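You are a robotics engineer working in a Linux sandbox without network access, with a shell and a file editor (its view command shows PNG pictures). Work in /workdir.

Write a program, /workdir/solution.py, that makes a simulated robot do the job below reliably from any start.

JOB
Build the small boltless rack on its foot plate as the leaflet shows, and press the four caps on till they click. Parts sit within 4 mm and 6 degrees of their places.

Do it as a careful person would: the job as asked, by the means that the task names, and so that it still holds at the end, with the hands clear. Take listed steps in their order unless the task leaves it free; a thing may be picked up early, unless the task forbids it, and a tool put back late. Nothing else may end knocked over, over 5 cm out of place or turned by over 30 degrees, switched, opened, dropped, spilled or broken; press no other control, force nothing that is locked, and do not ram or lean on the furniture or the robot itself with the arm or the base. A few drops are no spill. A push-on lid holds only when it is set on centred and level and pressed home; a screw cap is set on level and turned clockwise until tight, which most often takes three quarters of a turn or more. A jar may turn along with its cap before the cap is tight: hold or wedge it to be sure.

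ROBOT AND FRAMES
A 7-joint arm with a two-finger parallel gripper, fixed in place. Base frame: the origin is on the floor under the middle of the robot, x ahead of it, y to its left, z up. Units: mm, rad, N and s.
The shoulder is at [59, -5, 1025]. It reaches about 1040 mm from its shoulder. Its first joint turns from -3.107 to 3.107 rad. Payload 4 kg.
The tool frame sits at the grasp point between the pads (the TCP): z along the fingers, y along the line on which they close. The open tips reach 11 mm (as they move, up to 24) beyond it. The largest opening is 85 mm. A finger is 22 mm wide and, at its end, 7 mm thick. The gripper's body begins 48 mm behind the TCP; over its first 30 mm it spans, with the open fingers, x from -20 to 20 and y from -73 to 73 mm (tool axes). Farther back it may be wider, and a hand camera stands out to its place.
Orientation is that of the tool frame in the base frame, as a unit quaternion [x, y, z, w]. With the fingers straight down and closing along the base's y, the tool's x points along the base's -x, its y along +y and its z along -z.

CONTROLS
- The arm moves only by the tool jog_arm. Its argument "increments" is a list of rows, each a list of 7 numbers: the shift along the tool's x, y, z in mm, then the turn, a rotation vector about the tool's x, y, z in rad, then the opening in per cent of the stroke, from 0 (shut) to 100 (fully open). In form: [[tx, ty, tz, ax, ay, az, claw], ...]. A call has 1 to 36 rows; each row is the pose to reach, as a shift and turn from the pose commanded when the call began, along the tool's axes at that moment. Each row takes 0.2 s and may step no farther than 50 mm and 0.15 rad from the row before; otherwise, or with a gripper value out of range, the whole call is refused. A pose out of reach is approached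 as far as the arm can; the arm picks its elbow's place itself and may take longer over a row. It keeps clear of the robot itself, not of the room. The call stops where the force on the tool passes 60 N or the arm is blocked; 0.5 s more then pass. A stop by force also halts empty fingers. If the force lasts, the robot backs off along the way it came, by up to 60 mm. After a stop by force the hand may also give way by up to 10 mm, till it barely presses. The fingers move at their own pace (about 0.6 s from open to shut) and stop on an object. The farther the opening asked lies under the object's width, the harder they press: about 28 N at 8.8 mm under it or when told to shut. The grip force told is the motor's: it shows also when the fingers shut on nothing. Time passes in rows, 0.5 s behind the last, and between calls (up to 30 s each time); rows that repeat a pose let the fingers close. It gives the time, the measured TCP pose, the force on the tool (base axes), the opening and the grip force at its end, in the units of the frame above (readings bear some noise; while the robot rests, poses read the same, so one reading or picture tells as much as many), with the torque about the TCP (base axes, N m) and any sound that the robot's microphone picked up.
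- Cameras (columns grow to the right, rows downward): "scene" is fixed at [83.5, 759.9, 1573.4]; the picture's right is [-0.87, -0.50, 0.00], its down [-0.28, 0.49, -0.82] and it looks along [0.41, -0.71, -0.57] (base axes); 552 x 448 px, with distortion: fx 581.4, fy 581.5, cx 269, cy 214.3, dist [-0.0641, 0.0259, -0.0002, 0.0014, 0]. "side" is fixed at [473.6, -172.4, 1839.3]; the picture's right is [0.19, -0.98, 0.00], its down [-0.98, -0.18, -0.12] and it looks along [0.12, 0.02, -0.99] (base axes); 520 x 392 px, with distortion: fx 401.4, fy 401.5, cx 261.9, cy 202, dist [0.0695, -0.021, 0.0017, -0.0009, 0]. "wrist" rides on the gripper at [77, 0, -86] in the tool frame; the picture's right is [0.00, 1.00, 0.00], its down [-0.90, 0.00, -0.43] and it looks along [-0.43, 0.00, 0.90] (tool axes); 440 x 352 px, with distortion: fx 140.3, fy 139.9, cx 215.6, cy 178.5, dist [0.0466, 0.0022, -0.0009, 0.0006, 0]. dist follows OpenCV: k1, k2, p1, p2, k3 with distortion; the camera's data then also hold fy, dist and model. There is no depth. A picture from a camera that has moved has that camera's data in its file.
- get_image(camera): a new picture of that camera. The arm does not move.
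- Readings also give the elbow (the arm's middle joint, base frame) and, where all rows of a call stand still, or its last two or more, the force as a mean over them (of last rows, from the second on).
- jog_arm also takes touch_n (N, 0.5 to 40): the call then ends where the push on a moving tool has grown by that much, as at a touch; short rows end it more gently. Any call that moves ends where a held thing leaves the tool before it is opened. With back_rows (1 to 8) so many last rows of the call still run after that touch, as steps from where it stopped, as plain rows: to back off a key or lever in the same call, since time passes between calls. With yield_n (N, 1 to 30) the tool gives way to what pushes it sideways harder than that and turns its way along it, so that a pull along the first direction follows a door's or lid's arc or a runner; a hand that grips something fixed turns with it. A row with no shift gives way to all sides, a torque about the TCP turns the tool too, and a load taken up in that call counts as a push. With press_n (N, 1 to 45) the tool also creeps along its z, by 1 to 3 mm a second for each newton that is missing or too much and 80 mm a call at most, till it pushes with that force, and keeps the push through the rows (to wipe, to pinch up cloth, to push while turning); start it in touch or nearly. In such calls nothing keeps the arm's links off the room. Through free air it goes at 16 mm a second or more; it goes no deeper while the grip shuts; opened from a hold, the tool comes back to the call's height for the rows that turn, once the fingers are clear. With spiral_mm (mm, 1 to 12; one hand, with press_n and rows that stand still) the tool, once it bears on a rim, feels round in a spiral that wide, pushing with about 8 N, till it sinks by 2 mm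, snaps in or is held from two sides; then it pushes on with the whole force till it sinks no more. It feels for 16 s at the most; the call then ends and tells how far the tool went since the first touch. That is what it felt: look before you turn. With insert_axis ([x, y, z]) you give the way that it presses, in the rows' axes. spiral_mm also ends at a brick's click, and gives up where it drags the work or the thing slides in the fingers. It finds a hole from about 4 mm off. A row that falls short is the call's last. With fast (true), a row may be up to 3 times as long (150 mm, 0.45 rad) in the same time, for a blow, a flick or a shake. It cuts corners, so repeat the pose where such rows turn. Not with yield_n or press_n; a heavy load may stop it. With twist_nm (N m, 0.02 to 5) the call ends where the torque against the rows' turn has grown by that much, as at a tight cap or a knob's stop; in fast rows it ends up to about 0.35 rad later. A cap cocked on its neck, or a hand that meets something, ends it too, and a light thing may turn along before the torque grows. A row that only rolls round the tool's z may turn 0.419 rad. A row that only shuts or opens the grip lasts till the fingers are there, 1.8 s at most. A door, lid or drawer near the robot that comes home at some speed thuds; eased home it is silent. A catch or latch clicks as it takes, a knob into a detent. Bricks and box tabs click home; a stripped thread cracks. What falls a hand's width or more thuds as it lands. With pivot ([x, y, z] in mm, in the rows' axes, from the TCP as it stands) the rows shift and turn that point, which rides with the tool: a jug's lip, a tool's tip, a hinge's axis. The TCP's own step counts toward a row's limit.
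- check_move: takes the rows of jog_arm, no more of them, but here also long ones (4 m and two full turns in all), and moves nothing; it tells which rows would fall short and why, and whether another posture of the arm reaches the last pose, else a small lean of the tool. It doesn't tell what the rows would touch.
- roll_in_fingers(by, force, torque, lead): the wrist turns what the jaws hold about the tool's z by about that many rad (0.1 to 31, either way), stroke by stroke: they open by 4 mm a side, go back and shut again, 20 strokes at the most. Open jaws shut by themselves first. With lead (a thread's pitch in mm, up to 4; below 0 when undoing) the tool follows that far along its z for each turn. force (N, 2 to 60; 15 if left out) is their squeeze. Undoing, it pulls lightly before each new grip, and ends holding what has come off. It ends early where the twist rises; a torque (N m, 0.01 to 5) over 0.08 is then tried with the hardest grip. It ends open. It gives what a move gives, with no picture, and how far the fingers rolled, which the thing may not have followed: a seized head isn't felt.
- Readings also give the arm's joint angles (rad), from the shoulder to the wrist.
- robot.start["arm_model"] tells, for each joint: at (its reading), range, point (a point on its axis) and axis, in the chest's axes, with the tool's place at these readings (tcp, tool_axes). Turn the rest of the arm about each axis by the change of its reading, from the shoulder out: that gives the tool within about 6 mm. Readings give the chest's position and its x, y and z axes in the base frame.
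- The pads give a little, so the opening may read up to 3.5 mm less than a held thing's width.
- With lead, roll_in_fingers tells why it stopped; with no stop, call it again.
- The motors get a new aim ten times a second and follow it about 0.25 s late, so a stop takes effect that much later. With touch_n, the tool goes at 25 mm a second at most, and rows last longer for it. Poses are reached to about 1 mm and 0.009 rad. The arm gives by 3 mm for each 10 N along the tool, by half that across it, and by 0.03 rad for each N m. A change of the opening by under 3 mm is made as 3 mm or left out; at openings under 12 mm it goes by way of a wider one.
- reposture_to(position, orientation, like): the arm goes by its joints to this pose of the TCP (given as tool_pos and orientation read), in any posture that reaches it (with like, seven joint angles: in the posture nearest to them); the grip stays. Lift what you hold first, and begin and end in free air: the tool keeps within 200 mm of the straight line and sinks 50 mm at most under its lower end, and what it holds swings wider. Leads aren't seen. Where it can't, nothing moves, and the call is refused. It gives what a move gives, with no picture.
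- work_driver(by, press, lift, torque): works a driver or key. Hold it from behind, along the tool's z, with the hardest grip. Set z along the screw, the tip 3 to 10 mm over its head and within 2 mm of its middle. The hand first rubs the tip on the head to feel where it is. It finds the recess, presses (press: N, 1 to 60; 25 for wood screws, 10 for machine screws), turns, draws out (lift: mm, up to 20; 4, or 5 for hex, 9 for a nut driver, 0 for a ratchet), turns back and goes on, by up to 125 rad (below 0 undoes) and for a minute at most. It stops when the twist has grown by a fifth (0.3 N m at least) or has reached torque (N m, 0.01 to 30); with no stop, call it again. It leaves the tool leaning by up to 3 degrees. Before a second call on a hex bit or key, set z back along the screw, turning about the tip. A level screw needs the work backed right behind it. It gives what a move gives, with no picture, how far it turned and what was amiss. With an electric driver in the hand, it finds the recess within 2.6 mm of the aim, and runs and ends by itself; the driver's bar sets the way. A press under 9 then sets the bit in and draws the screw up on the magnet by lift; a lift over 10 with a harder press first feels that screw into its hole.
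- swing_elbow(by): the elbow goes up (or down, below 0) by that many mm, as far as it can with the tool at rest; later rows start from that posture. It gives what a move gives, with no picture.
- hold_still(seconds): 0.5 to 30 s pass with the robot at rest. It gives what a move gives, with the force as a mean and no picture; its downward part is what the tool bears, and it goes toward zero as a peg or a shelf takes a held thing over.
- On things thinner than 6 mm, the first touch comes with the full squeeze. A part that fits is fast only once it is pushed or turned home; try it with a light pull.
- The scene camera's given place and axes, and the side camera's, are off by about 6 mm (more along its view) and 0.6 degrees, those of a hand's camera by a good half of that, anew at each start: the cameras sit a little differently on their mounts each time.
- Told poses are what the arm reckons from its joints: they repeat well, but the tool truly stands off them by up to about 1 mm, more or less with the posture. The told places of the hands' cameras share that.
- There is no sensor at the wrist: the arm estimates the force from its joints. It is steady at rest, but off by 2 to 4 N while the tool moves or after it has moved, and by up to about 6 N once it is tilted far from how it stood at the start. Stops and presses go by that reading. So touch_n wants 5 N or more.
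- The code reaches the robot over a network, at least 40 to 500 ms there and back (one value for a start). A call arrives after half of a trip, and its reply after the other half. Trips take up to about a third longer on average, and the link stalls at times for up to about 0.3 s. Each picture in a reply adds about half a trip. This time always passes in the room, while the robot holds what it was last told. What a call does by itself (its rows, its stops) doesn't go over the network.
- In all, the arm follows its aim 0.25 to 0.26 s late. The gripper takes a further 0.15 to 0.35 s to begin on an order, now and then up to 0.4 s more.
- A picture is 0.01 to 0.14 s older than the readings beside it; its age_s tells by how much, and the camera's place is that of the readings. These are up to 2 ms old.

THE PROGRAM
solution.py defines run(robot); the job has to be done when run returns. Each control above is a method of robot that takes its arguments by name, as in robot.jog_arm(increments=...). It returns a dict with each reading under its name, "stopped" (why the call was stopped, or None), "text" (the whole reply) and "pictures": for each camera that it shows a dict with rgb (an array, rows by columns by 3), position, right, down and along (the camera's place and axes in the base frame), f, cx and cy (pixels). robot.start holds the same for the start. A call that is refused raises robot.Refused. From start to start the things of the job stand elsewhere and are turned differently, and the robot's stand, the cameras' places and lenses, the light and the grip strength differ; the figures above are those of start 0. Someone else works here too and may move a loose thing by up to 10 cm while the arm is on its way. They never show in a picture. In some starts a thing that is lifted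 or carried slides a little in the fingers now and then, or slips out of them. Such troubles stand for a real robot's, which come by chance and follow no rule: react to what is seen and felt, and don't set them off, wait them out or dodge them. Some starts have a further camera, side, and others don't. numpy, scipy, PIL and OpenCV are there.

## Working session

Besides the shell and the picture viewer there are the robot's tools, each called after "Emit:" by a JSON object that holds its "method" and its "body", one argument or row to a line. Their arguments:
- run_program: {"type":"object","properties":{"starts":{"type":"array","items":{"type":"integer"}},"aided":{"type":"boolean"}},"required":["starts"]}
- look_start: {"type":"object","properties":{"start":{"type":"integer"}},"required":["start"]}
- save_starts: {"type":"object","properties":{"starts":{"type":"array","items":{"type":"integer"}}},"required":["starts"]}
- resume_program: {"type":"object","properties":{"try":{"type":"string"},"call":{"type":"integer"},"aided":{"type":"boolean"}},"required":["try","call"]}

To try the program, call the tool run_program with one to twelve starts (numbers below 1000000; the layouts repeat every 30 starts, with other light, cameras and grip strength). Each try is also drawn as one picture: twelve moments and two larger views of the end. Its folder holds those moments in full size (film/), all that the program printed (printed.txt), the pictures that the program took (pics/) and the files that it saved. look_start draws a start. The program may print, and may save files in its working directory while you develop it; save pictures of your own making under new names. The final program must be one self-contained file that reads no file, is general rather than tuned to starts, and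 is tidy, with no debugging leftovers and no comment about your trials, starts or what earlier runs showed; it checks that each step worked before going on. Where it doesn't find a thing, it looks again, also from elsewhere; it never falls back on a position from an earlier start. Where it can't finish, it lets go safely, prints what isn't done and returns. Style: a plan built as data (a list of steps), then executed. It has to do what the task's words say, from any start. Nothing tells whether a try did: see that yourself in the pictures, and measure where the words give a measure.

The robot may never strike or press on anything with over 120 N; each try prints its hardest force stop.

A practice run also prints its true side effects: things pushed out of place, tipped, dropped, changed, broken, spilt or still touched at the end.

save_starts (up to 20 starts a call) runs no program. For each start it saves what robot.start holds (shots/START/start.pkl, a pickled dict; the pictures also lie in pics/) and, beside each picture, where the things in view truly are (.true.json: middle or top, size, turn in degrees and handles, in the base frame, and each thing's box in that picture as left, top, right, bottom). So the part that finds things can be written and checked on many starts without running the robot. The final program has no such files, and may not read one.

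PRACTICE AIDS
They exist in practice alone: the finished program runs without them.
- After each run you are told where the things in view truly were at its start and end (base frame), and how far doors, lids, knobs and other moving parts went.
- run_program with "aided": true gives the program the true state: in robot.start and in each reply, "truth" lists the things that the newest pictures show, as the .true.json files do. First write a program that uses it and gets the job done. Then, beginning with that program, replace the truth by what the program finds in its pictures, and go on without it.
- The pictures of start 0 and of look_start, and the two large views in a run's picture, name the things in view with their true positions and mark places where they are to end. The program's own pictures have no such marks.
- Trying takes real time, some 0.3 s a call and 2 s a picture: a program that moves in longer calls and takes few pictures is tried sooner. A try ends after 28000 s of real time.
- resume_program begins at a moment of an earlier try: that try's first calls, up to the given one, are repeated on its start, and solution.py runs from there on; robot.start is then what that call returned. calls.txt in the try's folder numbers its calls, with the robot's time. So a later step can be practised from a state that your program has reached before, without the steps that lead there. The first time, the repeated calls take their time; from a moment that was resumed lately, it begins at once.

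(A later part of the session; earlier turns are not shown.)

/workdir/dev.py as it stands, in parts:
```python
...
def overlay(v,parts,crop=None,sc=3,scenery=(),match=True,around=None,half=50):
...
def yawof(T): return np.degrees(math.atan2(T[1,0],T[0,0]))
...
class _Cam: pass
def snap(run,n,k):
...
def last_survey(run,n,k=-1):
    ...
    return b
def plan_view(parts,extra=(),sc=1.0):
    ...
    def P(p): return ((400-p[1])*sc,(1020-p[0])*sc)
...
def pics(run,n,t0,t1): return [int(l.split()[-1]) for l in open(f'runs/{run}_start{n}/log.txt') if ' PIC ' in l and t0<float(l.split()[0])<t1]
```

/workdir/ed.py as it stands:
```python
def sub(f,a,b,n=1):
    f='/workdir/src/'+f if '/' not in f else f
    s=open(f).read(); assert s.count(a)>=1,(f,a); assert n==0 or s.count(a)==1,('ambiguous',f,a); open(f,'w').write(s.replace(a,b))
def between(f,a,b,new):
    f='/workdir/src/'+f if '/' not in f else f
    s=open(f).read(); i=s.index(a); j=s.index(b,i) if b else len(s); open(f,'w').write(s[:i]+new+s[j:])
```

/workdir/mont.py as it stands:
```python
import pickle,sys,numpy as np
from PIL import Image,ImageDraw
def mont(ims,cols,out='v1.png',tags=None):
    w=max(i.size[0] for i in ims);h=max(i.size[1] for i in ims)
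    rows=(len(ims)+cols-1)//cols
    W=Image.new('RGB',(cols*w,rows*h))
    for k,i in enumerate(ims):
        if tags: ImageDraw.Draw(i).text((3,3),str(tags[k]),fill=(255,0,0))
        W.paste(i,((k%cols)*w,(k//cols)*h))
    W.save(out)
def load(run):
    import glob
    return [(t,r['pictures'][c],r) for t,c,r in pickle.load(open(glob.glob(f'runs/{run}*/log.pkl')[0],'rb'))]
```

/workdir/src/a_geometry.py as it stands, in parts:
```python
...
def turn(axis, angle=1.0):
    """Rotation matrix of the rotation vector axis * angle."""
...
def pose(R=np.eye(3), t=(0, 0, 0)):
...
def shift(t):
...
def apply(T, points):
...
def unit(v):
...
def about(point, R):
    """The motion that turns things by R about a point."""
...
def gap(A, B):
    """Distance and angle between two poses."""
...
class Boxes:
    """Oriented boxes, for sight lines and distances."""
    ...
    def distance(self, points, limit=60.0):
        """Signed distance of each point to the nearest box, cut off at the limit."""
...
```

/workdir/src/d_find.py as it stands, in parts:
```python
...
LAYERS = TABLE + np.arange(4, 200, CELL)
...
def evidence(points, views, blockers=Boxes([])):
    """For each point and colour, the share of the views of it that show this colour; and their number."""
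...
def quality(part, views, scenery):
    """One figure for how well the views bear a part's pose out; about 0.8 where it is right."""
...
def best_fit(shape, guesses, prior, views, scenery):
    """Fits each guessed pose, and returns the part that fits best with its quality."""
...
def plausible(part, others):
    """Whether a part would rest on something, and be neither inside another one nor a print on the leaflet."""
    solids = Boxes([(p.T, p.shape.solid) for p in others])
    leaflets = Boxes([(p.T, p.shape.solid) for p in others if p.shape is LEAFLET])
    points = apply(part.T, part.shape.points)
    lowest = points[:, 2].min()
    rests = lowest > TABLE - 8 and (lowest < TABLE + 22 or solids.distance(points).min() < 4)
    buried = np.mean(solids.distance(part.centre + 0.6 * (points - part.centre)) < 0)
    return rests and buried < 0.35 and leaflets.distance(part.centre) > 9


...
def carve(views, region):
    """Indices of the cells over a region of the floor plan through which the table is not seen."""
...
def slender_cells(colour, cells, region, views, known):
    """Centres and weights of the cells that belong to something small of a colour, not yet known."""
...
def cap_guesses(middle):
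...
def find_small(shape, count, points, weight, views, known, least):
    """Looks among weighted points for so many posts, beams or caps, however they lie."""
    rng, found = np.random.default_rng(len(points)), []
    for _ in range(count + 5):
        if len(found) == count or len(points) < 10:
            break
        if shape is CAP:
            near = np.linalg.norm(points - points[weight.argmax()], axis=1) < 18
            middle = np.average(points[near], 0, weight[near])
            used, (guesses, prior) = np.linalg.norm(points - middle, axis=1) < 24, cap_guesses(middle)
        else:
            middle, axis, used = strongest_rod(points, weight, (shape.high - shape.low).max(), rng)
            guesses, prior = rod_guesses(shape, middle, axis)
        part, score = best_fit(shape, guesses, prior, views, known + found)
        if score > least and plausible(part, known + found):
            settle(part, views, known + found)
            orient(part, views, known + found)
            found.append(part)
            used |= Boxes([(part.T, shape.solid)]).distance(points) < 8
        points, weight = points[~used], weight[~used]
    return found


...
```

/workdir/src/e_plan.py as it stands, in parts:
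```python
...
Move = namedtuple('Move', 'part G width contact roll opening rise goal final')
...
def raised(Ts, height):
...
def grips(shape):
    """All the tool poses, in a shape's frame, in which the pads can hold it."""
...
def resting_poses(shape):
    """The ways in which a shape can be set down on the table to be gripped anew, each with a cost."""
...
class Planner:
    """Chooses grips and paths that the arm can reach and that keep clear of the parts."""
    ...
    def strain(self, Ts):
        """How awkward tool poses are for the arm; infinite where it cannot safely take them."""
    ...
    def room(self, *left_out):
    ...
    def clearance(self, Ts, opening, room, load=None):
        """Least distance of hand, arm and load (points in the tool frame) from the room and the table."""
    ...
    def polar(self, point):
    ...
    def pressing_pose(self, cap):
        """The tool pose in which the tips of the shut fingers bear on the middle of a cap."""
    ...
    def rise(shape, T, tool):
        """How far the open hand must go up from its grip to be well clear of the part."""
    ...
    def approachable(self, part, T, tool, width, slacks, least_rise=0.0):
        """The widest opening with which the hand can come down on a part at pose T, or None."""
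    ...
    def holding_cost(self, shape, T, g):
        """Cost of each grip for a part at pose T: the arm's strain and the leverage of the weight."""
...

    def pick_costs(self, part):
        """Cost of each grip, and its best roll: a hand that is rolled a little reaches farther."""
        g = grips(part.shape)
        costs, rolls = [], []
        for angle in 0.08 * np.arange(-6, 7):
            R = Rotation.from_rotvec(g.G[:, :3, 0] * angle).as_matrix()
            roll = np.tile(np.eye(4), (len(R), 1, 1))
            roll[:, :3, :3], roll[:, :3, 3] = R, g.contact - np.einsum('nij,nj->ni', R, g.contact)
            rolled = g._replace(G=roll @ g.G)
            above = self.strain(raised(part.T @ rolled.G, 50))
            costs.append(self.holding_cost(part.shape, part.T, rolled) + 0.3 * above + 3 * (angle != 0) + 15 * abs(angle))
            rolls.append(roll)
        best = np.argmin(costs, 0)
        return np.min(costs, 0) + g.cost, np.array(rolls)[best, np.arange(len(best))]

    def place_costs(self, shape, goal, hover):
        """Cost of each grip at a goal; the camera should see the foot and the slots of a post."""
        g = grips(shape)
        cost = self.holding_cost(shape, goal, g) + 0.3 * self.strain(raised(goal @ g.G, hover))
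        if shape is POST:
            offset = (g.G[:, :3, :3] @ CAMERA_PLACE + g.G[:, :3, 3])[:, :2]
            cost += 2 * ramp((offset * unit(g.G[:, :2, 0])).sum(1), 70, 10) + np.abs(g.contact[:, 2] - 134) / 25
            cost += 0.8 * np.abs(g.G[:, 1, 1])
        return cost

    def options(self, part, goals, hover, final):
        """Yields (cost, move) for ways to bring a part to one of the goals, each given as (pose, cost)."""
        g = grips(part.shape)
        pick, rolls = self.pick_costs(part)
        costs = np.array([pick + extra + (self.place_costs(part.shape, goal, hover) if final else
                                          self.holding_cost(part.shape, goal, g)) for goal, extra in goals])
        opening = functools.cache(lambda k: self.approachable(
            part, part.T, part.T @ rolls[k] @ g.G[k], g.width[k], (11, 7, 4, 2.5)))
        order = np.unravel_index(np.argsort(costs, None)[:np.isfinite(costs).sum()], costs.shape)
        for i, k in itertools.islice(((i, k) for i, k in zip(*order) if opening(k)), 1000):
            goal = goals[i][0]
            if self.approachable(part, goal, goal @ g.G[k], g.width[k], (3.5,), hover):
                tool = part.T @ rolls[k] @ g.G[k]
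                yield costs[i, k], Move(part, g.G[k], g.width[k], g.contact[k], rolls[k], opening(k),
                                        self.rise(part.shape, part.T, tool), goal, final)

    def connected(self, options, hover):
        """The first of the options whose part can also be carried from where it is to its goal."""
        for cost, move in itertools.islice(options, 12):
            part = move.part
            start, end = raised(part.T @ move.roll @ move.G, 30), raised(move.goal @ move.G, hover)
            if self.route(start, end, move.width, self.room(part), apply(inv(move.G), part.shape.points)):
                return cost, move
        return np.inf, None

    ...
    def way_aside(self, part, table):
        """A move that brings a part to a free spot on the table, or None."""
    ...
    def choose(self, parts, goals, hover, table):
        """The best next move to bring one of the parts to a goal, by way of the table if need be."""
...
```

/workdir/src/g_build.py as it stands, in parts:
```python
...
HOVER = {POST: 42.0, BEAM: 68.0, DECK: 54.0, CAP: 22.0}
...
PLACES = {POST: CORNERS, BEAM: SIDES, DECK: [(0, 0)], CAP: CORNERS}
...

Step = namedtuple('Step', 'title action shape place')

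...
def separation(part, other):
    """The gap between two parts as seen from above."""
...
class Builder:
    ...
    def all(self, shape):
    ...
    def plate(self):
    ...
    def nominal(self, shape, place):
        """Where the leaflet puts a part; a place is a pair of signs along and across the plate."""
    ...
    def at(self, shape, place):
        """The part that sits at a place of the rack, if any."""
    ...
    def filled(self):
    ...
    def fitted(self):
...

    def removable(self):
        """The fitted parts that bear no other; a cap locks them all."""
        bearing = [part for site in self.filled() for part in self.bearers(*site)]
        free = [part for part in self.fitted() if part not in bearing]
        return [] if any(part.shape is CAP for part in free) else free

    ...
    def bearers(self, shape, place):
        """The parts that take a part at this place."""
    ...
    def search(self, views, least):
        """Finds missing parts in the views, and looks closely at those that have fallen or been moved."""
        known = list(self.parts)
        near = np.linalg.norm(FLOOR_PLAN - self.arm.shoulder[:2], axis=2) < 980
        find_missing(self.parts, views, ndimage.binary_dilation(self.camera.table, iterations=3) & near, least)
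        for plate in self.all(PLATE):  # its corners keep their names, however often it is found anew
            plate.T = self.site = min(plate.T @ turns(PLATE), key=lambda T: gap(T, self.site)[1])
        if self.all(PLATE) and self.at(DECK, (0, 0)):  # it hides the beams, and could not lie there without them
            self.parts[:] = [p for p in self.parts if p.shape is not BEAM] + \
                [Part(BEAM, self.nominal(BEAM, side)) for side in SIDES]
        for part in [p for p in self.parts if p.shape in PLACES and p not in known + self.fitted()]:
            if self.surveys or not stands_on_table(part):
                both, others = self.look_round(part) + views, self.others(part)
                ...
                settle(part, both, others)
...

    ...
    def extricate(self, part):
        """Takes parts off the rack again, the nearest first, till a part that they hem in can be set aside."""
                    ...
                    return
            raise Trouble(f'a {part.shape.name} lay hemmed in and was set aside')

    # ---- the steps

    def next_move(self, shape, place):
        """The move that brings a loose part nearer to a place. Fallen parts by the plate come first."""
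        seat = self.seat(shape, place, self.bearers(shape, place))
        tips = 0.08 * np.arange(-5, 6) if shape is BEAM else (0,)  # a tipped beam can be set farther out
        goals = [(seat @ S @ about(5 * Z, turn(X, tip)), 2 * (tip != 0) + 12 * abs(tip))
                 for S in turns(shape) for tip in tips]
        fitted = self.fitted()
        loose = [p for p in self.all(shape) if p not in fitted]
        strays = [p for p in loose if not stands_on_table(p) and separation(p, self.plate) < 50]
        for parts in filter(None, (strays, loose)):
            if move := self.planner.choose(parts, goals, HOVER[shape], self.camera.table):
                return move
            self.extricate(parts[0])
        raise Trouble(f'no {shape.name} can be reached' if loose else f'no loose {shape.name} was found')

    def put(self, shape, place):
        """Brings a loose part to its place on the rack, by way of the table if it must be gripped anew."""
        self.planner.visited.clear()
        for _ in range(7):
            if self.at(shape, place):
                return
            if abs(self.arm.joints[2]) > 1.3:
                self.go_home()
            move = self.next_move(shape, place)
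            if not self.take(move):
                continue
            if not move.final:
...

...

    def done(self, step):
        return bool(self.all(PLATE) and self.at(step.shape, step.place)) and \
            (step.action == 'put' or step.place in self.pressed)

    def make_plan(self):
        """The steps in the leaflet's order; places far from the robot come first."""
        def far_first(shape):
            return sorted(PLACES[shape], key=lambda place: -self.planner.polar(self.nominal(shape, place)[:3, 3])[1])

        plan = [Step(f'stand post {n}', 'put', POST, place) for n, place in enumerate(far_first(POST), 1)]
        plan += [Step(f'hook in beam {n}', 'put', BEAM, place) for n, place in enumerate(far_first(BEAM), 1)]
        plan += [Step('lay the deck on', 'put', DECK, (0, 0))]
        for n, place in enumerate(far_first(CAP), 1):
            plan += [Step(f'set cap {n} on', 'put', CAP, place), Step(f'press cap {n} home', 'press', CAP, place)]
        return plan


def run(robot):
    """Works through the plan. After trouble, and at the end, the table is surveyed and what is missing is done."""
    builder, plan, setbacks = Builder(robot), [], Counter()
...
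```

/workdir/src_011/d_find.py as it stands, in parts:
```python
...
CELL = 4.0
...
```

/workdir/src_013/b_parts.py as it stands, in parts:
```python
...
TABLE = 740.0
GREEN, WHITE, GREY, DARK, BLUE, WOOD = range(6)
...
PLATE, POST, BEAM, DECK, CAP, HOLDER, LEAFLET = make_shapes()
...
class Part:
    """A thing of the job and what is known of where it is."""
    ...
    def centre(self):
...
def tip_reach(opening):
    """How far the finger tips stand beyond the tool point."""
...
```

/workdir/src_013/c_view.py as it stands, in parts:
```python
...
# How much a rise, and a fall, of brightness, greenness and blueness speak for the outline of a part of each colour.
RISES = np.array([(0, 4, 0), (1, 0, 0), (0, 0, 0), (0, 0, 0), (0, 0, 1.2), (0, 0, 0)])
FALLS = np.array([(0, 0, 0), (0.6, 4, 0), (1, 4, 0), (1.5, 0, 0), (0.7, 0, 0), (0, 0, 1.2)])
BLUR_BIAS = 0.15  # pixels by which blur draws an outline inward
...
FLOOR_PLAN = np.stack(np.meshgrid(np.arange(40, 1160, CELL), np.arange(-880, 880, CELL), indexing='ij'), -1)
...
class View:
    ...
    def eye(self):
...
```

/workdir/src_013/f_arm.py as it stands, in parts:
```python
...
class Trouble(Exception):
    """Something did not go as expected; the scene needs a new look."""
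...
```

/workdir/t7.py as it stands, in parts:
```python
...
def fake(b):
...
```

```bash
cd /workdir; cat > t8.py <<'EOF'
exec(open('t7.py').read().split('for n,shape')[0])
b=last_survey('017',0,-1); fake(b); P=b.planner
d=[p for p in b.all(BEAM) if p not in b.fitted()][0]
g=grips(BEAM); pick,rolls=P.pick_costs(d); room=P.room(d)
for k in range(len(g.G)):
    T=d.T@g.G[k]
    if g.width[k]==24 and abs(g.contact[k,0])==88 and 30<np.degrees(np.arccos(-T[2,2]))<50 and P.clearance(T[None],24,room)[0]>0.5: print(g.contact[k,0],np.round(T[:3,2],2),round(pick[k],1),round(gap(rolls[k],np.eye(4))[1],2),P.clearance(T[None],24,room),round(200/g.cost[k]))
print(tip_reach(24),d.T[2])
EOF
OMP_NUM_THREADS=1 python t8.py | head -12; cat > t10.py <<'EOF'
exec(open('dev.py').read())
def resurvey(run,n,t0,t1):
    ks=pics(run,n,t0,t1); V=[]
    for k in ks:
        v,parts,h,s=snap(run,n,k)
        if V: v.camera=V[0].camera
        V.append(v)
    return V,parts
if __name__=='__main__':
  ims=[]
  for t0,t1,c in ((673,840,(750,-174,921)),(1111,1277,(627,138,769))):
    V,parts=resurvey('017',14,t0,t1); c=np.array(c,float); tab=V[0].camera.table
    reg=ndimage.binary_dilation(tab,iterations=3); cells=carve(V,reg)
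    pts=np.c_[FLOOR_PLAN[cells[:,0],cells[:,1]],LAYERS[cells[:,2]]]; m=np.linalg.norm(pts-c,axis=1)<14
    sh,cnt=evidence(pts[m],V,Boxes([(p.T,p.shape.solid) for p in parts])); print(len(V),'cells',m.sum(),'dark',np.percentile(sh[:,DARK],(10,50,90)),'count',np.percentile(cnt,(10,50,90)), 'all',np.percentile(evidence(pts[m],V)[0][:,DARK],(10,50,90)))
    p,w=slender_cells(DARK,cells,reg,V,parts); print(len(p),(np.linalg.norm(p-c,axis=1)<20).sum())
    G,pr=cap_guesses(c); part,sc=best_fit(CAP,G,pr,V,parts); print(part.centre,part.T[2,2],sc,plausible(part,parts))
    L=sorted(V,key=lambda v:np.linalg.norm(v.eye-c))[:8]; ims+=[overlay(v,[],around=c,half=27,sc=3) for v in L]
  mont(ims,8)
EOF
OMP_NUM_THREADS=1 python t10.py
```

```text
-88.0 [-0.61 -0.35 -0.71] inf 0.48 [1.91] 102
-88.0 [ 0.61  0.35 -0.71] 13.7 0.32 [1.92] 102
-88.0 [-0.48 -0.28 -0.83] inf 0.48 [2.15] 116
-88.0 [ 0.48  0.28 -0.83] 11.2 0.24 [2.17] 116
-88.0 [-0.61 -0.35 -0.71] inf 0.48 [1.91] 102
-88.0 [ 0.48  0.28 -0.83] 11.3 0.24 [2.17] 116
-88.0 [-0.48 -0.28 -0.83] inf 0.48 [2.15] 116
88.0 [ 0.61  0.35 -0.71] 16.5 0.48 [2.03] 102
88.0 [-0.48 -0.28 -0.83] inf 0.48 [2.26] 116
88.0 [ 0.48  0.28 -0.83] 13.4 0.32 [2.28] 116
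88.0 [ 0.61  0.35 -0.71] 15.5 0.48 [2.03] 102
88.0 [-0.61 -0.35 -0.71] inf 0.48 [2.02] 102
24 cells 169 dark [0.4  0.75 1.  ] count [4. 5. 5.] all [0.42 0.76 1.  ]
10265 144
[ 749.77 -174.05  909.41] 0.9996513860133902 0.8987606665403661 False
24 cells 172 dark [0.29 0.68 1.  ] count [ 8.  9. 10.] all [0.29 0.65 1.  ]
10194 167
[628.3  139.04 768.99] 0.02428493642179372 0.36318566475685743 True
```

View /workdir/v1.png

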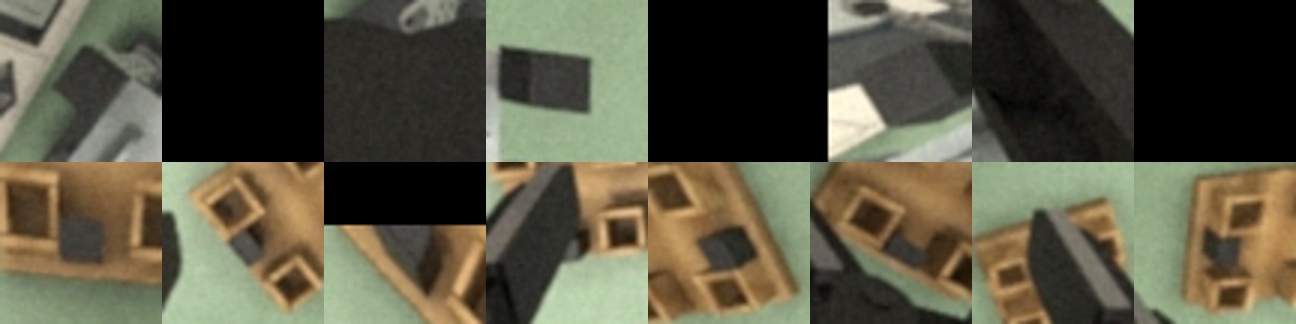

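```bash
cd /workdir; cat > e1.py <<'EOF'
from ed import *
sub('d_find.py','''    buried = np.mean(solids.distance(part.centre + 0.6 * (points - part.centre)) < 0)
''','''    foreign = Boxes([(p.T, p.shape.solid) for p in others if {p.shape, part.shape} != {CAP, POST}])
    buried = np.mean(foreign.distance(part.centre + 0.6 * (points - part.centre)) < 0)
''')
sub('c_view.py','(0, 0, 0), (0, 0, 0), (0, 0, 1.2), (0, 0, 0)])\nFALLS','(0, 0, 0), (0, 0, 1.2), (0, 0, 1.2), (0, 0, 0)])\nFALLS')
EOF
python e1.py; cat > t11.py <<'EOF'
exec(open('t10.py').read().split('\nif __name__')[0])
for t0,t1,c in ((673,840,(750,-174,921)),(1111,1277,(627,138,769))):
    V,parts=resurvey('017',14,t0,t1); tab=V[0].camera.table
    reg=ndimage.binary_dilation(tab,iterations=3)&(np.linalg.norm(FLOOR_PLAN-(60,0),axis=2)<980); cells=carve(V,reg)
    p,w=slender_cells(DARK,cells,reg,V,parts); pp,ww=p,w
    for i in range(10):
        k=ww.argmax(); print(np.round(pp[k]).astype(int).tolist(),round(float(ww[k]),2),end='; '); keep=np.linalg.norm(pp-pp[k],axis=1)>24; pp,ww=pp[keep],ww[keep]
    print(); print([(q.centre,q.T[2,2],quality(q,V,parts)) for q in find_small(CAP,2,p,w,V,parts,.42)])
EOF
OMP_NUM_THREADS=1 python t11.py; cat tdrop.py
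```

```text
[752, -120, 760] 0.83; [744, -176, 920] 0.83; [752, -132, 836] 0.79; [452, -52, 932] 0.78; [700, -120, 760] 0.78; [728, -124, 760] 0.77; [688, 40, 764] 0.75; [528, 24, 764] 0.74; [752, -196, 760] 0.72; [888, 92, 936] 0.7; 
[(array([ 749.68, -174.08,  909.4 ]), np.float64(0.9999878761132792), np.float64(0.9075661691665661))]
[628, 136, 776] 0.93; [744, -168, 928] 0.88; [760, -76, 780] 0.76; [704, 76, 896] 0.75; [528, -200, 852] 0.74; [724, -44, 760] 0.73; [700, -100, 760] 0.72; [524, -200, 812] 0.72; [748, -100, 852] 0.71; [516, -228, 908] 0.7; 
[(array([628.19, 138.96, 768.97]), np.float64(-0.0010072251121215439), np.float64(0.5923402362687505)), (array([ 749.67, -174.24,  908.69]), np.float64(0.9999986932078919), np.float64(0.854094084892442))]
exec(open('/workdir/dev.py').read())
rng=np.random.default_rng(int(sys.argv[1])); N=int(sys.argv[2])
runs=[re_ for re_ in sorted(glob.glob('runs/01[0-2]_start*/survey*.pkl'))]
first={}
for f in runs: first.setdefault(f.split('/')[1],f)
first=[k for k,f in first.items() if len(pickle.load(open(f,'rb'))['parts'])==14]
def goals_for(b,shape,place):
    seat=b.nominal(shape,place); tips=0.08*np.arange(-5,6) if shape is BEAM else (0,)
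    return [(seat@S@about(5*Z,turn(X,tip)),2*(tip!=0)+12*abs(tip)) for S in turns(shape) for tip in tips]
fails=[]
for it in range(N):
    k=first[rng.integers(len(first))]; b=last_survey(k[:3],int(k[9:]),0); pl=b.planner
    steps=[s for s in b.make_plan() if s.action=='put']; i=rng.integers(len(steps))
    for s in steps[:i]:
        p=next(p for p in b.all(s.shape) if p not in b.fitted()); p.T=b.nominal(s.shape,s.place)
    s=steps[i]; p=next(p for p in b.all(s.shape) if p not in b.fitted()); a=p.centre; c=b.nominal(s.shape,s.place)[:3,3]
    rests=resting_poses(s.shape); room=pl.room(p)
    for _ in range(300):
        xy=a+(c-a)*rng.uniform()+rng.normal(0,35,3); T=pose(turn(Z,rng.uniform(0,7)),(*xy[:2],0))@rests[rng.integers(12 if s.shape is POST else 0,len(rests))][0]
        ok=[h for h in (0,12.3,148.5) if room.distance(apply(raised(T,h),s.shape.points)).min()>0 and (h==0 or room.distance(apply(raised(T,h),s.shape.middle)*(1,1,0)+(0,0,TABLE+h-2))<0)]
        if ok: T=raised(T,ok[-1]); break
    else: continue
    p.T=T0=T; hops=[]; t=time.time()
    for _ in range(5):
        m=pl.choose([p],goals_for(b,s.shape,s.place),HOVER[s.shape],b.table)
        if m is None: hops.append('NONE'); break
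        p.T=m.goal; hops.append('F' if m.final else 's')
        if m.final: break
    print(k,s.title,np.round(T0[:3,3]),'up',np.round(T0[2,:3]),''.join(hops),'%.0fs'%(time.time()-t),flush=True)
    if hops[-1]!='F': p.T=T0; fails.append((k,s.title,s.place,[(q.shape.name,q.T) for q in b.parts],b.parts.index(p),b.table))
pickle.dump(fails,open(f'/tmp/fails{sys.argv[1]}.pkl','wb'))
```

```bash
cd /workdir; cat > e1.py <<'EOF'
from ed import *
sub('d_find.py','for _ in range(count + 5):','for _ in range(count + (14 if shape is CAP else 5)):')
EOF
python e1.py; cat > tsim.py <<'EOF'
# tsim.py mode seed N : whole-plan simulation; mode plain | move | drop
exec(open('/workdir/dev.py').read())
mode,seed,N=sys.argv[1],int(sys.argv[2]),int(sys.argv[3]); rng=np.random.default_rng(seed)
first={}
for f in sorted(glob.glob('runs/0*_start*/survey*.pkl')):
    r=f.split('/')[1]
    if f==sorted(glob.glob(f'runs/{r}/survey*.pkl'))[0] and len(pickle.load(open(f,'rb'))['parts'])==14: first[int(r[9:])%30]=r
def build(k):
    b=last_survey(k[:3],int(k[9:]),0); b.arm=_Cam(); b.arm.shoulder=b.planner.shoulder; b.log=[]
    def take(m): b._m=m; b.log.append('a'); return True
    def set_down(T): b._m.part.T=T
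    b.take,b.set_down=take,set_down
    return b
def ontable(b,P):
    c=((P[:,:2]-FLOOR_PLAN[0,0])/CELL).round().astype(int); return (c>=0).all() and (c<b.table.shape).all() and b.table[tuple(c.T)].all()
def finish(b,steps):
    for _ in range(4):
        try:
            for s in steps:
                b.planner.visited.clear()
                for _ in range(7):
                    if b.at(s.shape,s.place): break
                    m=b.next_move(s.shape,s.place); m.part.T=b.nominal(s.shape,s.place) if m.final else m.goal
                    roll=gap(m.roll,np.eye(4))[1]
                    b.log.append((s.shape.name[0].upper() if m.final else 's')+('r%d'%round(roll/.08) if roll>.01 else ''))
                    if not m.final: b.planner.visited.append(m.goal)
                else: return 'LOOP '+s.title
                if s.shape is CAP and b.planner.pressing_pose(b.at(CAP,s.place)) is None: return 'NOPRESS'
            return ''
        except Trouble as e:
            if 'hemmed' not in str(e): return 'FAIL %s: %s'%(s.title,e)
    return 'FAIL hemmed'
if __name__=='__main__':
  keys=sorted(first)
  if mode=='plain': print('missing',sorted(set(range(30))-set(keys)))
  for it in range(N):
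    if mode=='plain' and 2*it+seed>=len(keys): break
    k=first[keys[2*it+seed] if mode=='plain' else rng.choice(keys)]; b=build(k); pl=b.planner; t=time.time(); note=''
    steps=[s for s in b.make_plan() if s.action=='put']
    if mode=='move':
        shape=[PLATE,PLATE,DECK,DECK,BEAM,BEAM,POST,CAP][rng.integers(8)]; p=b.all(shape)[rng.integers(len(b.all(shape)))]; room=pl.room(p)
        for _ in range(200):
            a=rng.uniform(0,7); T=shift(rng.uniform(50,100)*np.array([np.cos(a),np.sin(a),0]))@about(p.centre,turn(Z,rng.normal(0,.15)))@p.T; P=apply(T,shape.points)
            if room.distance(P).min()>3 and ontable(b,P): break
        else: continue
        p.T=T; note='%s to %s r%.0f'%(shape.name,np.round(p.centre[:2]),pl.polar(p.centre)[1])
    if mode=='drop':
        i=rng.integers(len(steps))
        for s in steps[:i]: next(p for p in b.all(s.shape) if p not in b.fitted()).T=b.nominal(s.shape,s.place)
        s=steps[i]; p=next(p for p in b.all(s.shape) if p not in b.fitted()); a=p.centre; c=b.nominal(s.shape,s.place)[:3,3]
        rests=resting_poses(s.shape); room=pl.room(p); rests=rests[:48] if s.shape is BEAM else rests
        for _ in range(300):
            xy=a+(c-a)*rng.uniform()+rng.normal(0,70 if s.shape is CAP else 35,3); T=pose(turn(Z,rng.uniform(0,7)),(*xy[:2],0))@rests[rng.integers(12 if s.shape is POST else 0,len(rests))][0]
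            ok=[h for h in (0,12.3,148.5) if room.distance(apply(raised(T,h),s.shape.points)).min()>0 and (h==0 or room.distance(apply(raised(T,h),s.shape.middle)*(1,1,0)+(0,0,TABLE+h-2))<0)]
            if ok and ontable(b,apply(T,s.shape.points)): T=raised(T,ok[0]); break
        else: continue
        p.T=T; note='%s at %s up %s sep %.0f'%(s.title,np.round(p.centre),np.round(T[2,:3]),separation(p,b.plate))
        steps=steps[:i+1] if s.shape is CAP else [x for x in steps if x.shape is not CAP and (x.shape is s.shape or steps.index(x)<=i)]
    state=[(q.shape.name,q.T) for q in b.parts]
    r=finish(b,steps); print(k,note,' '.join(b.log),r,'%.0fs'%(time.time()-t),flush=True)
    if r: pickle.dump((k,state),open(f'/tmp/fail_{mode}_{seed}_{it}.pkl','wb'))
EOF
export OMP_NUM_THREADS=1; (python tsim.py plain 0 15 > /tmp/o1 & python tsim.py plain 1 15 > /tmp/o2; wait); head -1 /tmp/o1; cat /tmp/o1 /tmp/o2 | grep -E "s |r[0-9]|FAIL|LOOP|NOP" | cut -c5-100
```

```text
missing [21, 25]
start4  P P P P B B Dr3 C C C C  12s
start6  P P P P B B D C C C FAIL set cap 4 on: no cap can be reached 7s
start12  P P P s P B B D C C C C  7s
start18  s P P P P B B D C C C C  7s
start26  P P P P B B Dr3 C C C C  5s
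start28  P P P P B B D C C C Cr2  7s
start5  P P P s P B B D C C C C  6s
start11  s P P P P B B D C C C C  6s
start13  P P P s s P B B D C C C C  8s
start15  P P P P B B D C C C FAIL set cap 4 on: no cap can be reached 8s
start17  P s P P P B B D C C C C  6s
start22  P P P s P B B Dr3 C C C C  7s
start29  P P P P B B Dr4 C C C C  13s
```

```bash
cd /workdir; ls /tmp/fail_plain*; cat > t12.py <<'EOF'
import sys; F=sys.argv[1]; sys.argv=['','plain','0','0']
exec(open('tsim.py').read().split('\nif __name__')[0])
k,state=pickle.load(open(F,'rb')); b=build(k); b.parts[:]=[Part(SH[a],T) for a,T in state]
steps=[s for s in b.make_plan() if s.action=='put']; print(k,finish(b,steps)); P=b.planner
s=next(s for s in steps if not b.at(s.shape,s.place))
for d in [p for p in b.all(s.shape) if p not in b.fitted()]:
    print(d.centre,d.T[2,:3],'yaw',round(yawof(d.T)),[(p.shape.name,round(separation(p,d))) for p in b.parts if p is not d and separation(p,d)<70])
    g=grips(s.shape); pick,rolls=P.pick_costs(d); ok=np.flatnonzero(np.isfinite(pick))
    good=[k for k in ok if P.approachable(d,d.T,d.T@rolls[k]@g.G[k],g.width[k],(11,7,4,2.5))]
    good0=[k for k in range(len(g.G)) if P.approachable(d,d.T,d.T@g.G[k],g.width[k],(11,7,4,2.5))]
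    print('finite',len(ok),'approachable',len(good),'unrolled',len(good0),'aside',P.way_aside(d,b.table) is not None)
plan_view(b.parts,sc=.6).save('v1.png')
EOF
for f in /tmp/fail_plain*; do OMP_NUM_THREADS=1 python t12.py $f; done
```

```text
/tmp/fail_plain_0_3.pkl
/tmp/fail_plain_1_7.pkl
010_start6 FAIL set cap 4 on: no cap can be reached
[ 821.47 -180.51  748.48] [ 0. -0.  1.] yaw -43 [('foot plate', 34), ('deck', 48), ('beam', 53), ('post', 53), ('cap', 52)]
finite 164 approachable 0 unrolled 0 aside False
013_start15 FAIL set cap 4 on: no cap can be reached
[821.41 -19.67 748.37] [ 0. -0.  1.] yaw 69 [('foot plate', 47), ('leaflet', 52), ('deck', 66), ('post', 62), ('cap', 59)]
finite 176 approachable 0 unrolled 0 aside False
```

```bash
cd /workdir; cat > e1.py <<'EOF'
from ed import *
between('e_plan.py','    def pick_costs','    def place_costs','''    def picks(self, part):
        """The grips that the arm can take on a part, with their rolls and costs.

        A hand that is rolled or turned a little gets farther, and the part squares itself as the fingers close.
        """
        g, rows = grips(part.shape), []
        twists = [(g.G[:, :3, 0] * angle, abs(angle)) for angle in 0.08 * np.arange(-6, 7)]
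        if part.shape is CAP:
            twists += [(np.tile(part.T[2, :3] * angle, (len(g.G), 1)), abs(angle) / 2) for angle in (-0.4, -0.2, 0.2, 0.4)]
        for twist, size in twists:
            R = Rotation.from_rotvec(twist).as_matrix()
            rolls = np.tile(np.eye(4), (len(R), 1, 1))
            rolls[:, :3, :3], rolls[:, :3, 3] = R, g.contact - np.einsum('nij,nj->ni', R, g.contact)
            rolled = g._replace(G=rolls @ g.G)
            costs = self.holding_cost(part.shape, part.T, rolled) + 0.3 * self.strain(raised(part.T @ rolled.G, 50))
            able = np.flatnonzero(np.isfinite(costs))
            rows.append((able, rolls[able], (costs + g.cost)[able] + 3 * (size > 0) + 15 * size))
        return [np.concatenate(column) for column in zip(*rows)]

''')
between('e_plan.py','        pick, rolls = self.pick_costs(part)','    def connected','''        chosen, rolls, pick = self.picks(part)
        tools = part.T @ rolls @ g.G[chosen]
        costs = np.array([pick + extra + (self.place_costs(part.shape, goal, hover) if final else
                                          self.holding_cost(part.shape, goal, g))[chosen] for goal, extra in goals])
        opening = functools.cache(lambda j: self.approachable(part, part.T, tools[j], g.width[chosen[j]], (11, 7, 4, 2.5)))
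        placeable = functools.cache(lambda i, k: self.approachable(
            part, goals[i][0], goals[i][0] @ g.G[k], g.width[k], (3.5,), hover))
        order = np.unravel_index(np.argsort(costs, None)[:np.isfinite(costs).sum()], costs.shape)
        for i, j in itertools.islice(((i, j) for i, j in zip(*order) if opening(j)), 3000):
            if placeable(i, k := chosen[j]):
                yield costs[i, j], Move(part, g.G[k], g.width[k], g.contact[k], rolls[j], opening(j),
                                        self.rise(part.shape, part.T, tools[j]), goals[i][0], final)

''')
between('g_build.py','''            raise Trouble(f'a {part.shape.name} lay hemmed''','    def put(','''
    # ---- the steps

    def clear_site(self):
        """Sets aside the loose parts that the rack would hem in before their turn comes."""
        shapes = list(PLACES)
        for part in [p for p in self.loose() if separation(p, self.plate) < 130]:
            stages = shapes[:shapes.index(part.shape) + 1]
            nearer = shift(5 * unit((part.centre - self.plate.centre) * (1, 1, 0)))
            rack = [Part(shape, nearer @ self.nominal(shape, place)) for shape in stages for place in PLACES[shape]]
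            fitted = self.fitted()
            rest = [p for p in self.parts if p not in fitted and p.shape not in stages[:-1]]
            if not Planner(self.arm.shoulder, rack + rest).way_aside(part, self.camera.table):
                self.extricate(part)

    def next_move(self, shape, place):
        """The best move to bring a loose part to a place, or nearer to it."""
        seat = self.seat(shape, place, self.bearers(shape, place))
        tips = 0.08 * np.arange(-5, 6) if shape is BEAM else (0,)  # a tipped beam can be set farther out
        goals = [(seat @ S @ about(5 * Z, turn(X, tip)), 2 * (tip != 0) + 12 * abs(tip))
                 for S in turns(shape) for tip in tips]
        loose = [p for p in self.loose() if p.shape is shape]
        move = self.planner.choose(loose, goals, HOVER[shape], self.camera.table)
        if move is None:
            raise Trouble(f'no {shape.name} can be reached' if loose else f'no loose {shape.name} was found')
        return move

''')
sub('g_build.py','''    def removable(self):''','''    def loose(self):
        fitted = self.fitted()
        return [p for p in self.parts if p.shape in PLACES and p not in fitted]

    def removable(self):''')
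sub('g_build.py','for part in [p for p in self.parts if p.shape in PLACES and p not in known + self.fitted()]:','for part in [p for p in self.loose() if p not in known]:')
sub('g_build.py',"Step = namedtuple('Step', 'title action shape place')","Step = namedtuple('Step', 'title action site', defaults=[()])")
between('g_build.py','    def done(self','\n\ndef run','''    def done(self, step):
        if not step.site:
            return True
        return step.site in self.filled() and (step.action == 'put' or step.site[1] in self.pressed)

    def make_plan(self):
        """The steps in the leaflet's order; places far from the robot come first."""
        def sites(shape):
            far_first = sorted(PLACES[shape], key=lambda place: -self.planner.polar(self.nominal(shape, place)[:3, 3])[1])
            return enumerate(((shape, place) for place in far_first), 1)

        plan = [Step('clear round the plate', 'clear_site')]
        plan += [Step(f'stand post {n}', 'put', site) for n, site in sites(POST)]
        plan += [Step(f'hook in beam {n}', 'put', site) for n, site in sites(BEAM)]
        plan += [Step('lay the deck on', 'put', site) for _, site in sites(DECK)]
        for n, site in sites(CAP):
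            plan += [Step(f'set cap {n} on', 'put', site), Step(f'press cap {n} home', 'press', site)]
        return plan
''')
sub('g_build.py','(step.shape, step.place)','(*step.site)')
EOF
python e1.py; python - <<'EOF'
import re
s=open('/workdir/tsim.py').read()
s=s.replace("def build(k):","import collections\n_St=collections.namedtuple('_St','title shape place')\ndef puts(b): return [_St(s.title,*s.site) for s in b.make_plan() if s.action=='put']\ndef build(k):")
s=s.replace("[s for s in b.make_plan() if s.action=='put']","puts(b)",2).replace("def puts(b): return puts(b)","")
s=s.replace("        try:\n            for s in steps:","        try:\n            b.clear_site()\n            for s in puts(b)[:len(steps)]:")
s=s.replace("if 'hemmed' not in str(e): return","if _ or 'reach' not in str(e): return")
s=s.replace("[x for x in steps if x.shape is not CAP and (x.shape is s.shape or steps.index(x)<=i)]","steps[:{POST:4,BEAM:6,DECK:7}[s.shape]]")
open('/workdir/tsim.py','w').write(s)
EOF
sed -i "s/\[s for s in b.make_plan() if s.action=='put'\]/puts(b)/; /g=grips(s.shape)/,/print('finite'/d" t12.py; grep -n "def puts" tsim.py; export OMP_NUM_THREADS=1; (python tsim.py plain 0 15 > /tmp/o1 2>&1 & python tsim.py plain 1 15 > /tmp/o2 2>&1; wait); cat /tmp/o1 /tmp/o2 | grep -E "[sa] |r[0-9]|FAIL|LOOP|NOP|Error" | cut -c5-100
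```

```text
10:def puts(b): return [_St(s.title,*s.site) for s in b.make_plan() if s.action=='put']
start4  P P P P B B Dr3 C C C C  19s
start6  a P P P P B B D C C C C  18s
start12  P P P s P B B D C C C C  21s
start18  P P P s P B B D C C C C  18s
start26  P P P P B B Dr3 C C C C  25s
start28  P P P P B B D C C C Cr3  23s
start5  P P P s P B B D C C C C  14s
start11  a P P P s P B B D C C C C  23s
start13  P P P s s P B B D C C C C  17s
start15  a P P P P B B D C C C C  15s
start17  P P P s P B B D C C C C  14s
start22  P P P s P B B Dr3 C C C C  15s
start24  a P P P s s P B B D C C C C  50s
start29  P P P P B B Dr4 C C C C  32s
```

```bash
cd /workdir && wc -l src/*.py debug_tail.py dropper.py && cat build.sh && cat debug_tail.py && ls runs | tail -20
```

```text
  125 src/a_geometry.py
  145 src/b_parts.py
  281 src/c_view.py
  291 src/d_find.py
  362 src/e_plan.py
   95 src/f_arm.py
  564 src/g_build.py
   74 debug_tail.py
   24 dropper.py
 1961 total
#!/bin/bash
cd /workdir
if [ "$1" = final ]; then cat src/*.py > solution.py; else cat src/*.py debug_tail.py $1 > solution.py; fi
python -c "import solution" && echo built


# ================================================================ development logging
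import pickle, time, traceback
_LOG=open('log.txt','w'); _SHOTS=[]; _ST={'t':0,'truth':None,'b':None,'n':0}
np.set_printoptions(precision=2,suppress=True,linewidth=200)
def _log(*a): print('%6.1f'%_ST['t'],*a,file=_LOG,flush=True)
def _snap(b): return [(p.shape.name,p.T.copy(),p is b.held) for p in b.parts]
def _d(A,B):
    return '%s %s'%(np.round(B[:3,3]-A[:3,3],1).tolist(),np.round(np.degrees(rotvec(B[:3,:3]@A[:3,:3].T)),1).tolist())
class _Robot:
    def __init__(s,r): s.r=r; s.start=r.start; s.Refused=r.Refused
    def __getattr__(s,k):
        def f(**a):
            _ST['n']+=1
            try: r=getattr(s.r,k)(**a)
            except s.Refused as e: _log('REFUSED',k,str(e)[:200]); raise
            _ST['t']=r.get('time',_ST['t'])
            if k=='get_image': _ST['truth']=r.get('truth')
            else:
                extra=[l for l in r['text'].split('\n') if not l.startswith(('time','tool_pos','orientation','wrist_','width','grip_force','joint','elbow','chest','truth'))]
                o={x:y for x,y in a.items() if x not in('increments','position','orientation','like')}
                _log('   .%d'%_ST['n'],k[:3],len(a.get('increments',[])),o or '',r['tool_pos'],'F',r['wrist_force'],'w',r['width'],'q3 %.1f'%r['joint angles'][2],' | '.join(extra)[:260])
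            return r
        return f
def _wrap(cls,name,after=None,before=None):
    old=getattr(cls,name)
    def f(self,*a,**k):
        c=before(self,*a,**k) if before else None
        r=old(self,*a,**k)
        if after: after(self,r,c,*a,**k)
        return r
    setattr(cls,name,f)
def _pic(arm,r,c):
    b=_ST['b']; _SHOTS.append(1)
    pickle.dump(dict(shot=r,parts=_snap(b),error=b.camera and b.camera.error,tint=b.camera and b.camera.tint,in_hand=b.in_hand,contact=b.grasp and b.grasp.contact,truth=_ST['truth'],t=_ST['t'],call=_ST['n']),open('s%03d.pkl'%(len(_SHOTS)-1),'wb'))
    _log('  PIC',len(_SHOTS)-1)
_wrap(Arm,'picture',_pic)
_wrap(Builder,'__init__',lambda b,r,c,robot:_ST.update(b=b))
def _sv(b,r,c,*a,**k):
    _log('SURVEY cpu %.0f'%(time.process_time()-c),'cam',b.camera.error[:3,3],np.degrees(rotvec(b.camera.error[:3,:3])),' '.join('%s%s'%(p.shape.name[:4],np.round(p.centre).astype(int).tolist())+('t%d'%np.degrees(np.arccos(min(1,p.T[2,2]))) if p.T[2,2]<.999 and p.shape is not LEAFLET else '') for p in b.parts).replace(', ',','))
    pickle.dump(dict(parts=_snap(b),error=b.camera.error,table=b.camera.table),open('survey%03d.pkl'%len(_SHOTS),'wb'))
_wrap(Builder,'survey',_sv,lambda b,*a,**k:time.process_time())
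_wrap(Builder,'put',None,lambda b,s,p:b.at(s,p) or _log('PUT',s.name,p))
_wrap(Builder,'press',None,lambda b,s,p:p in b.pressed or _log('PRESS',p))
def _lean(T): return np.degrees(np.arccos(np.clip(-T[2,2],-1,1)))
_wrap(Builder,'take',None,lambda b,m:_log(' TAKE',np.round(m.part.centre),'contact',m.contact,'close',np.abs(m.G[:3,1]).argmax(),'lean %.0f/%.0f'%(_lean(m.part.T@m.G),_lean(m.goal@m.G)),'roll %.2f'%gap(m.roll,np.eye(4))[1],'open',m.opening,'final' if m.final else 'stopover %s'%np.round(m.goal[:3,3])))
_NM={'post':'rack post','beam':'rack beam','deck':'rack deck','cap':'post cap','foot plate':'rack foot plate'}
def _tr(shape,T):
    c=apply(T,shape.middle); L=[x for x in _ST['truth'] or [] if x['name']==_NM.get(shape.name)]
    if not L: return '-'
    x=min(L,key=lambda x:np.linalg.norm(c-x['centre'])); per=90 if shape is CAP else 180
    return 'T%s t%d/%.0f y%.0f'%(np.round(x['centre']-c,1).tolist(),x['tilt'],np.degrees(np.arccos(np.clip(T[2,2],-1,1))),(x['yaw']-np.degrees(math.atan2(T[1,0],T[0,0]))+per/2)%per-per/2)
_wrap(Builder,'confirm',lambda b,r,c,p,v:_log('  confirm',p.shape.name,_d(c,p.T),np.array(agreement(p,[v],b.parts)),_tr(p.shape,p.T)),lambda b,p,v:p.T)
_wrap(Builder,'see_held',lambda b,r,c,v:_log('  held',b.held.shape.name,'pre',_tr(b.held.shape,c),'fit',_d(c,b.held.T),np.array(agreement(b.held,[v],b.parts)),'post',_tr(b.held.shape,b.held.T)),lambda b,v:v.tool@b.in_hand)
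_wrap(Builder,'see_rack',lambda b,r,c,vs,ps:_log('  rack',' ; '.join(p.shape.name[:4]+' %s'%np.round(p.T[:2,3]-T[:2,3],1).tolist()+' q%.2f/%d'%agreement(p,vs,b.parts)[:3:2] for p,T in c)),lambda b,vs,ps:[(p,p.T) for p in dict.fromkeys(b.all(PLATE)+list(ps))])
_wrap(Builder,'inspect',lambda b,r,c,p,pl:_log('  INSPECT',p.shape.name,'mis %.1f'%misplacement(p,b.nominal(p.shape,pl)),_tr(p.shape,p.T)))
_wrap(Builder,'recover',None,lambda b:_log('RECOVER',b.held and b.held.shape.name,b.arm.opening))
_feel=Arm.feel
def _f(arm,T,*a,**k):
    r=_feel(arm,T,*a,**k); _log('  feel',r,'left',_d(T,arm.tool)); return r
Arm.feel=_f
_oi=Trouble.__init__
Trouble.__init__=lambda s,*a:(_log('TROUBLE',*a),Exception.__init__(s,*a))[1]
_run=run
def run(robot):
    try: _run(_Robot(robot))
    except BaseException: _log(traceback.format_exc()); print(traceback.format_exc()[-600:])
    _log('END')
    if _ST['b']: pickle.dump(_snap(_ST['b']),open('end.pkl','wb'))
_orient=orient
def orient(part,views,scenery):
    T=part.T; _orient(part,views,scenery)
    if part.shape is CAP and (_ST['b'].surveys or part.T[2,2]<.9): _log('  orient cap',np.round(part.centre),'up %.1f'%part.T[2,2],'flipped' if gap(T,part.T)[1]>1 else '','%.1f/%.1f'%(blackness(part,views,scenery),blackness(Part(CAP,overturned(CAP,part.T)),views,scenery)))
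012_start26
012_start27
012_start28
013_start10
013_start15
013_start7
014_start15
015_start15
016_start14
016_start16
016_start19
016_start20
016_start23
016_start29
017_start0
017_start1
017_start14
017_start19
017_start20
017_start29
```

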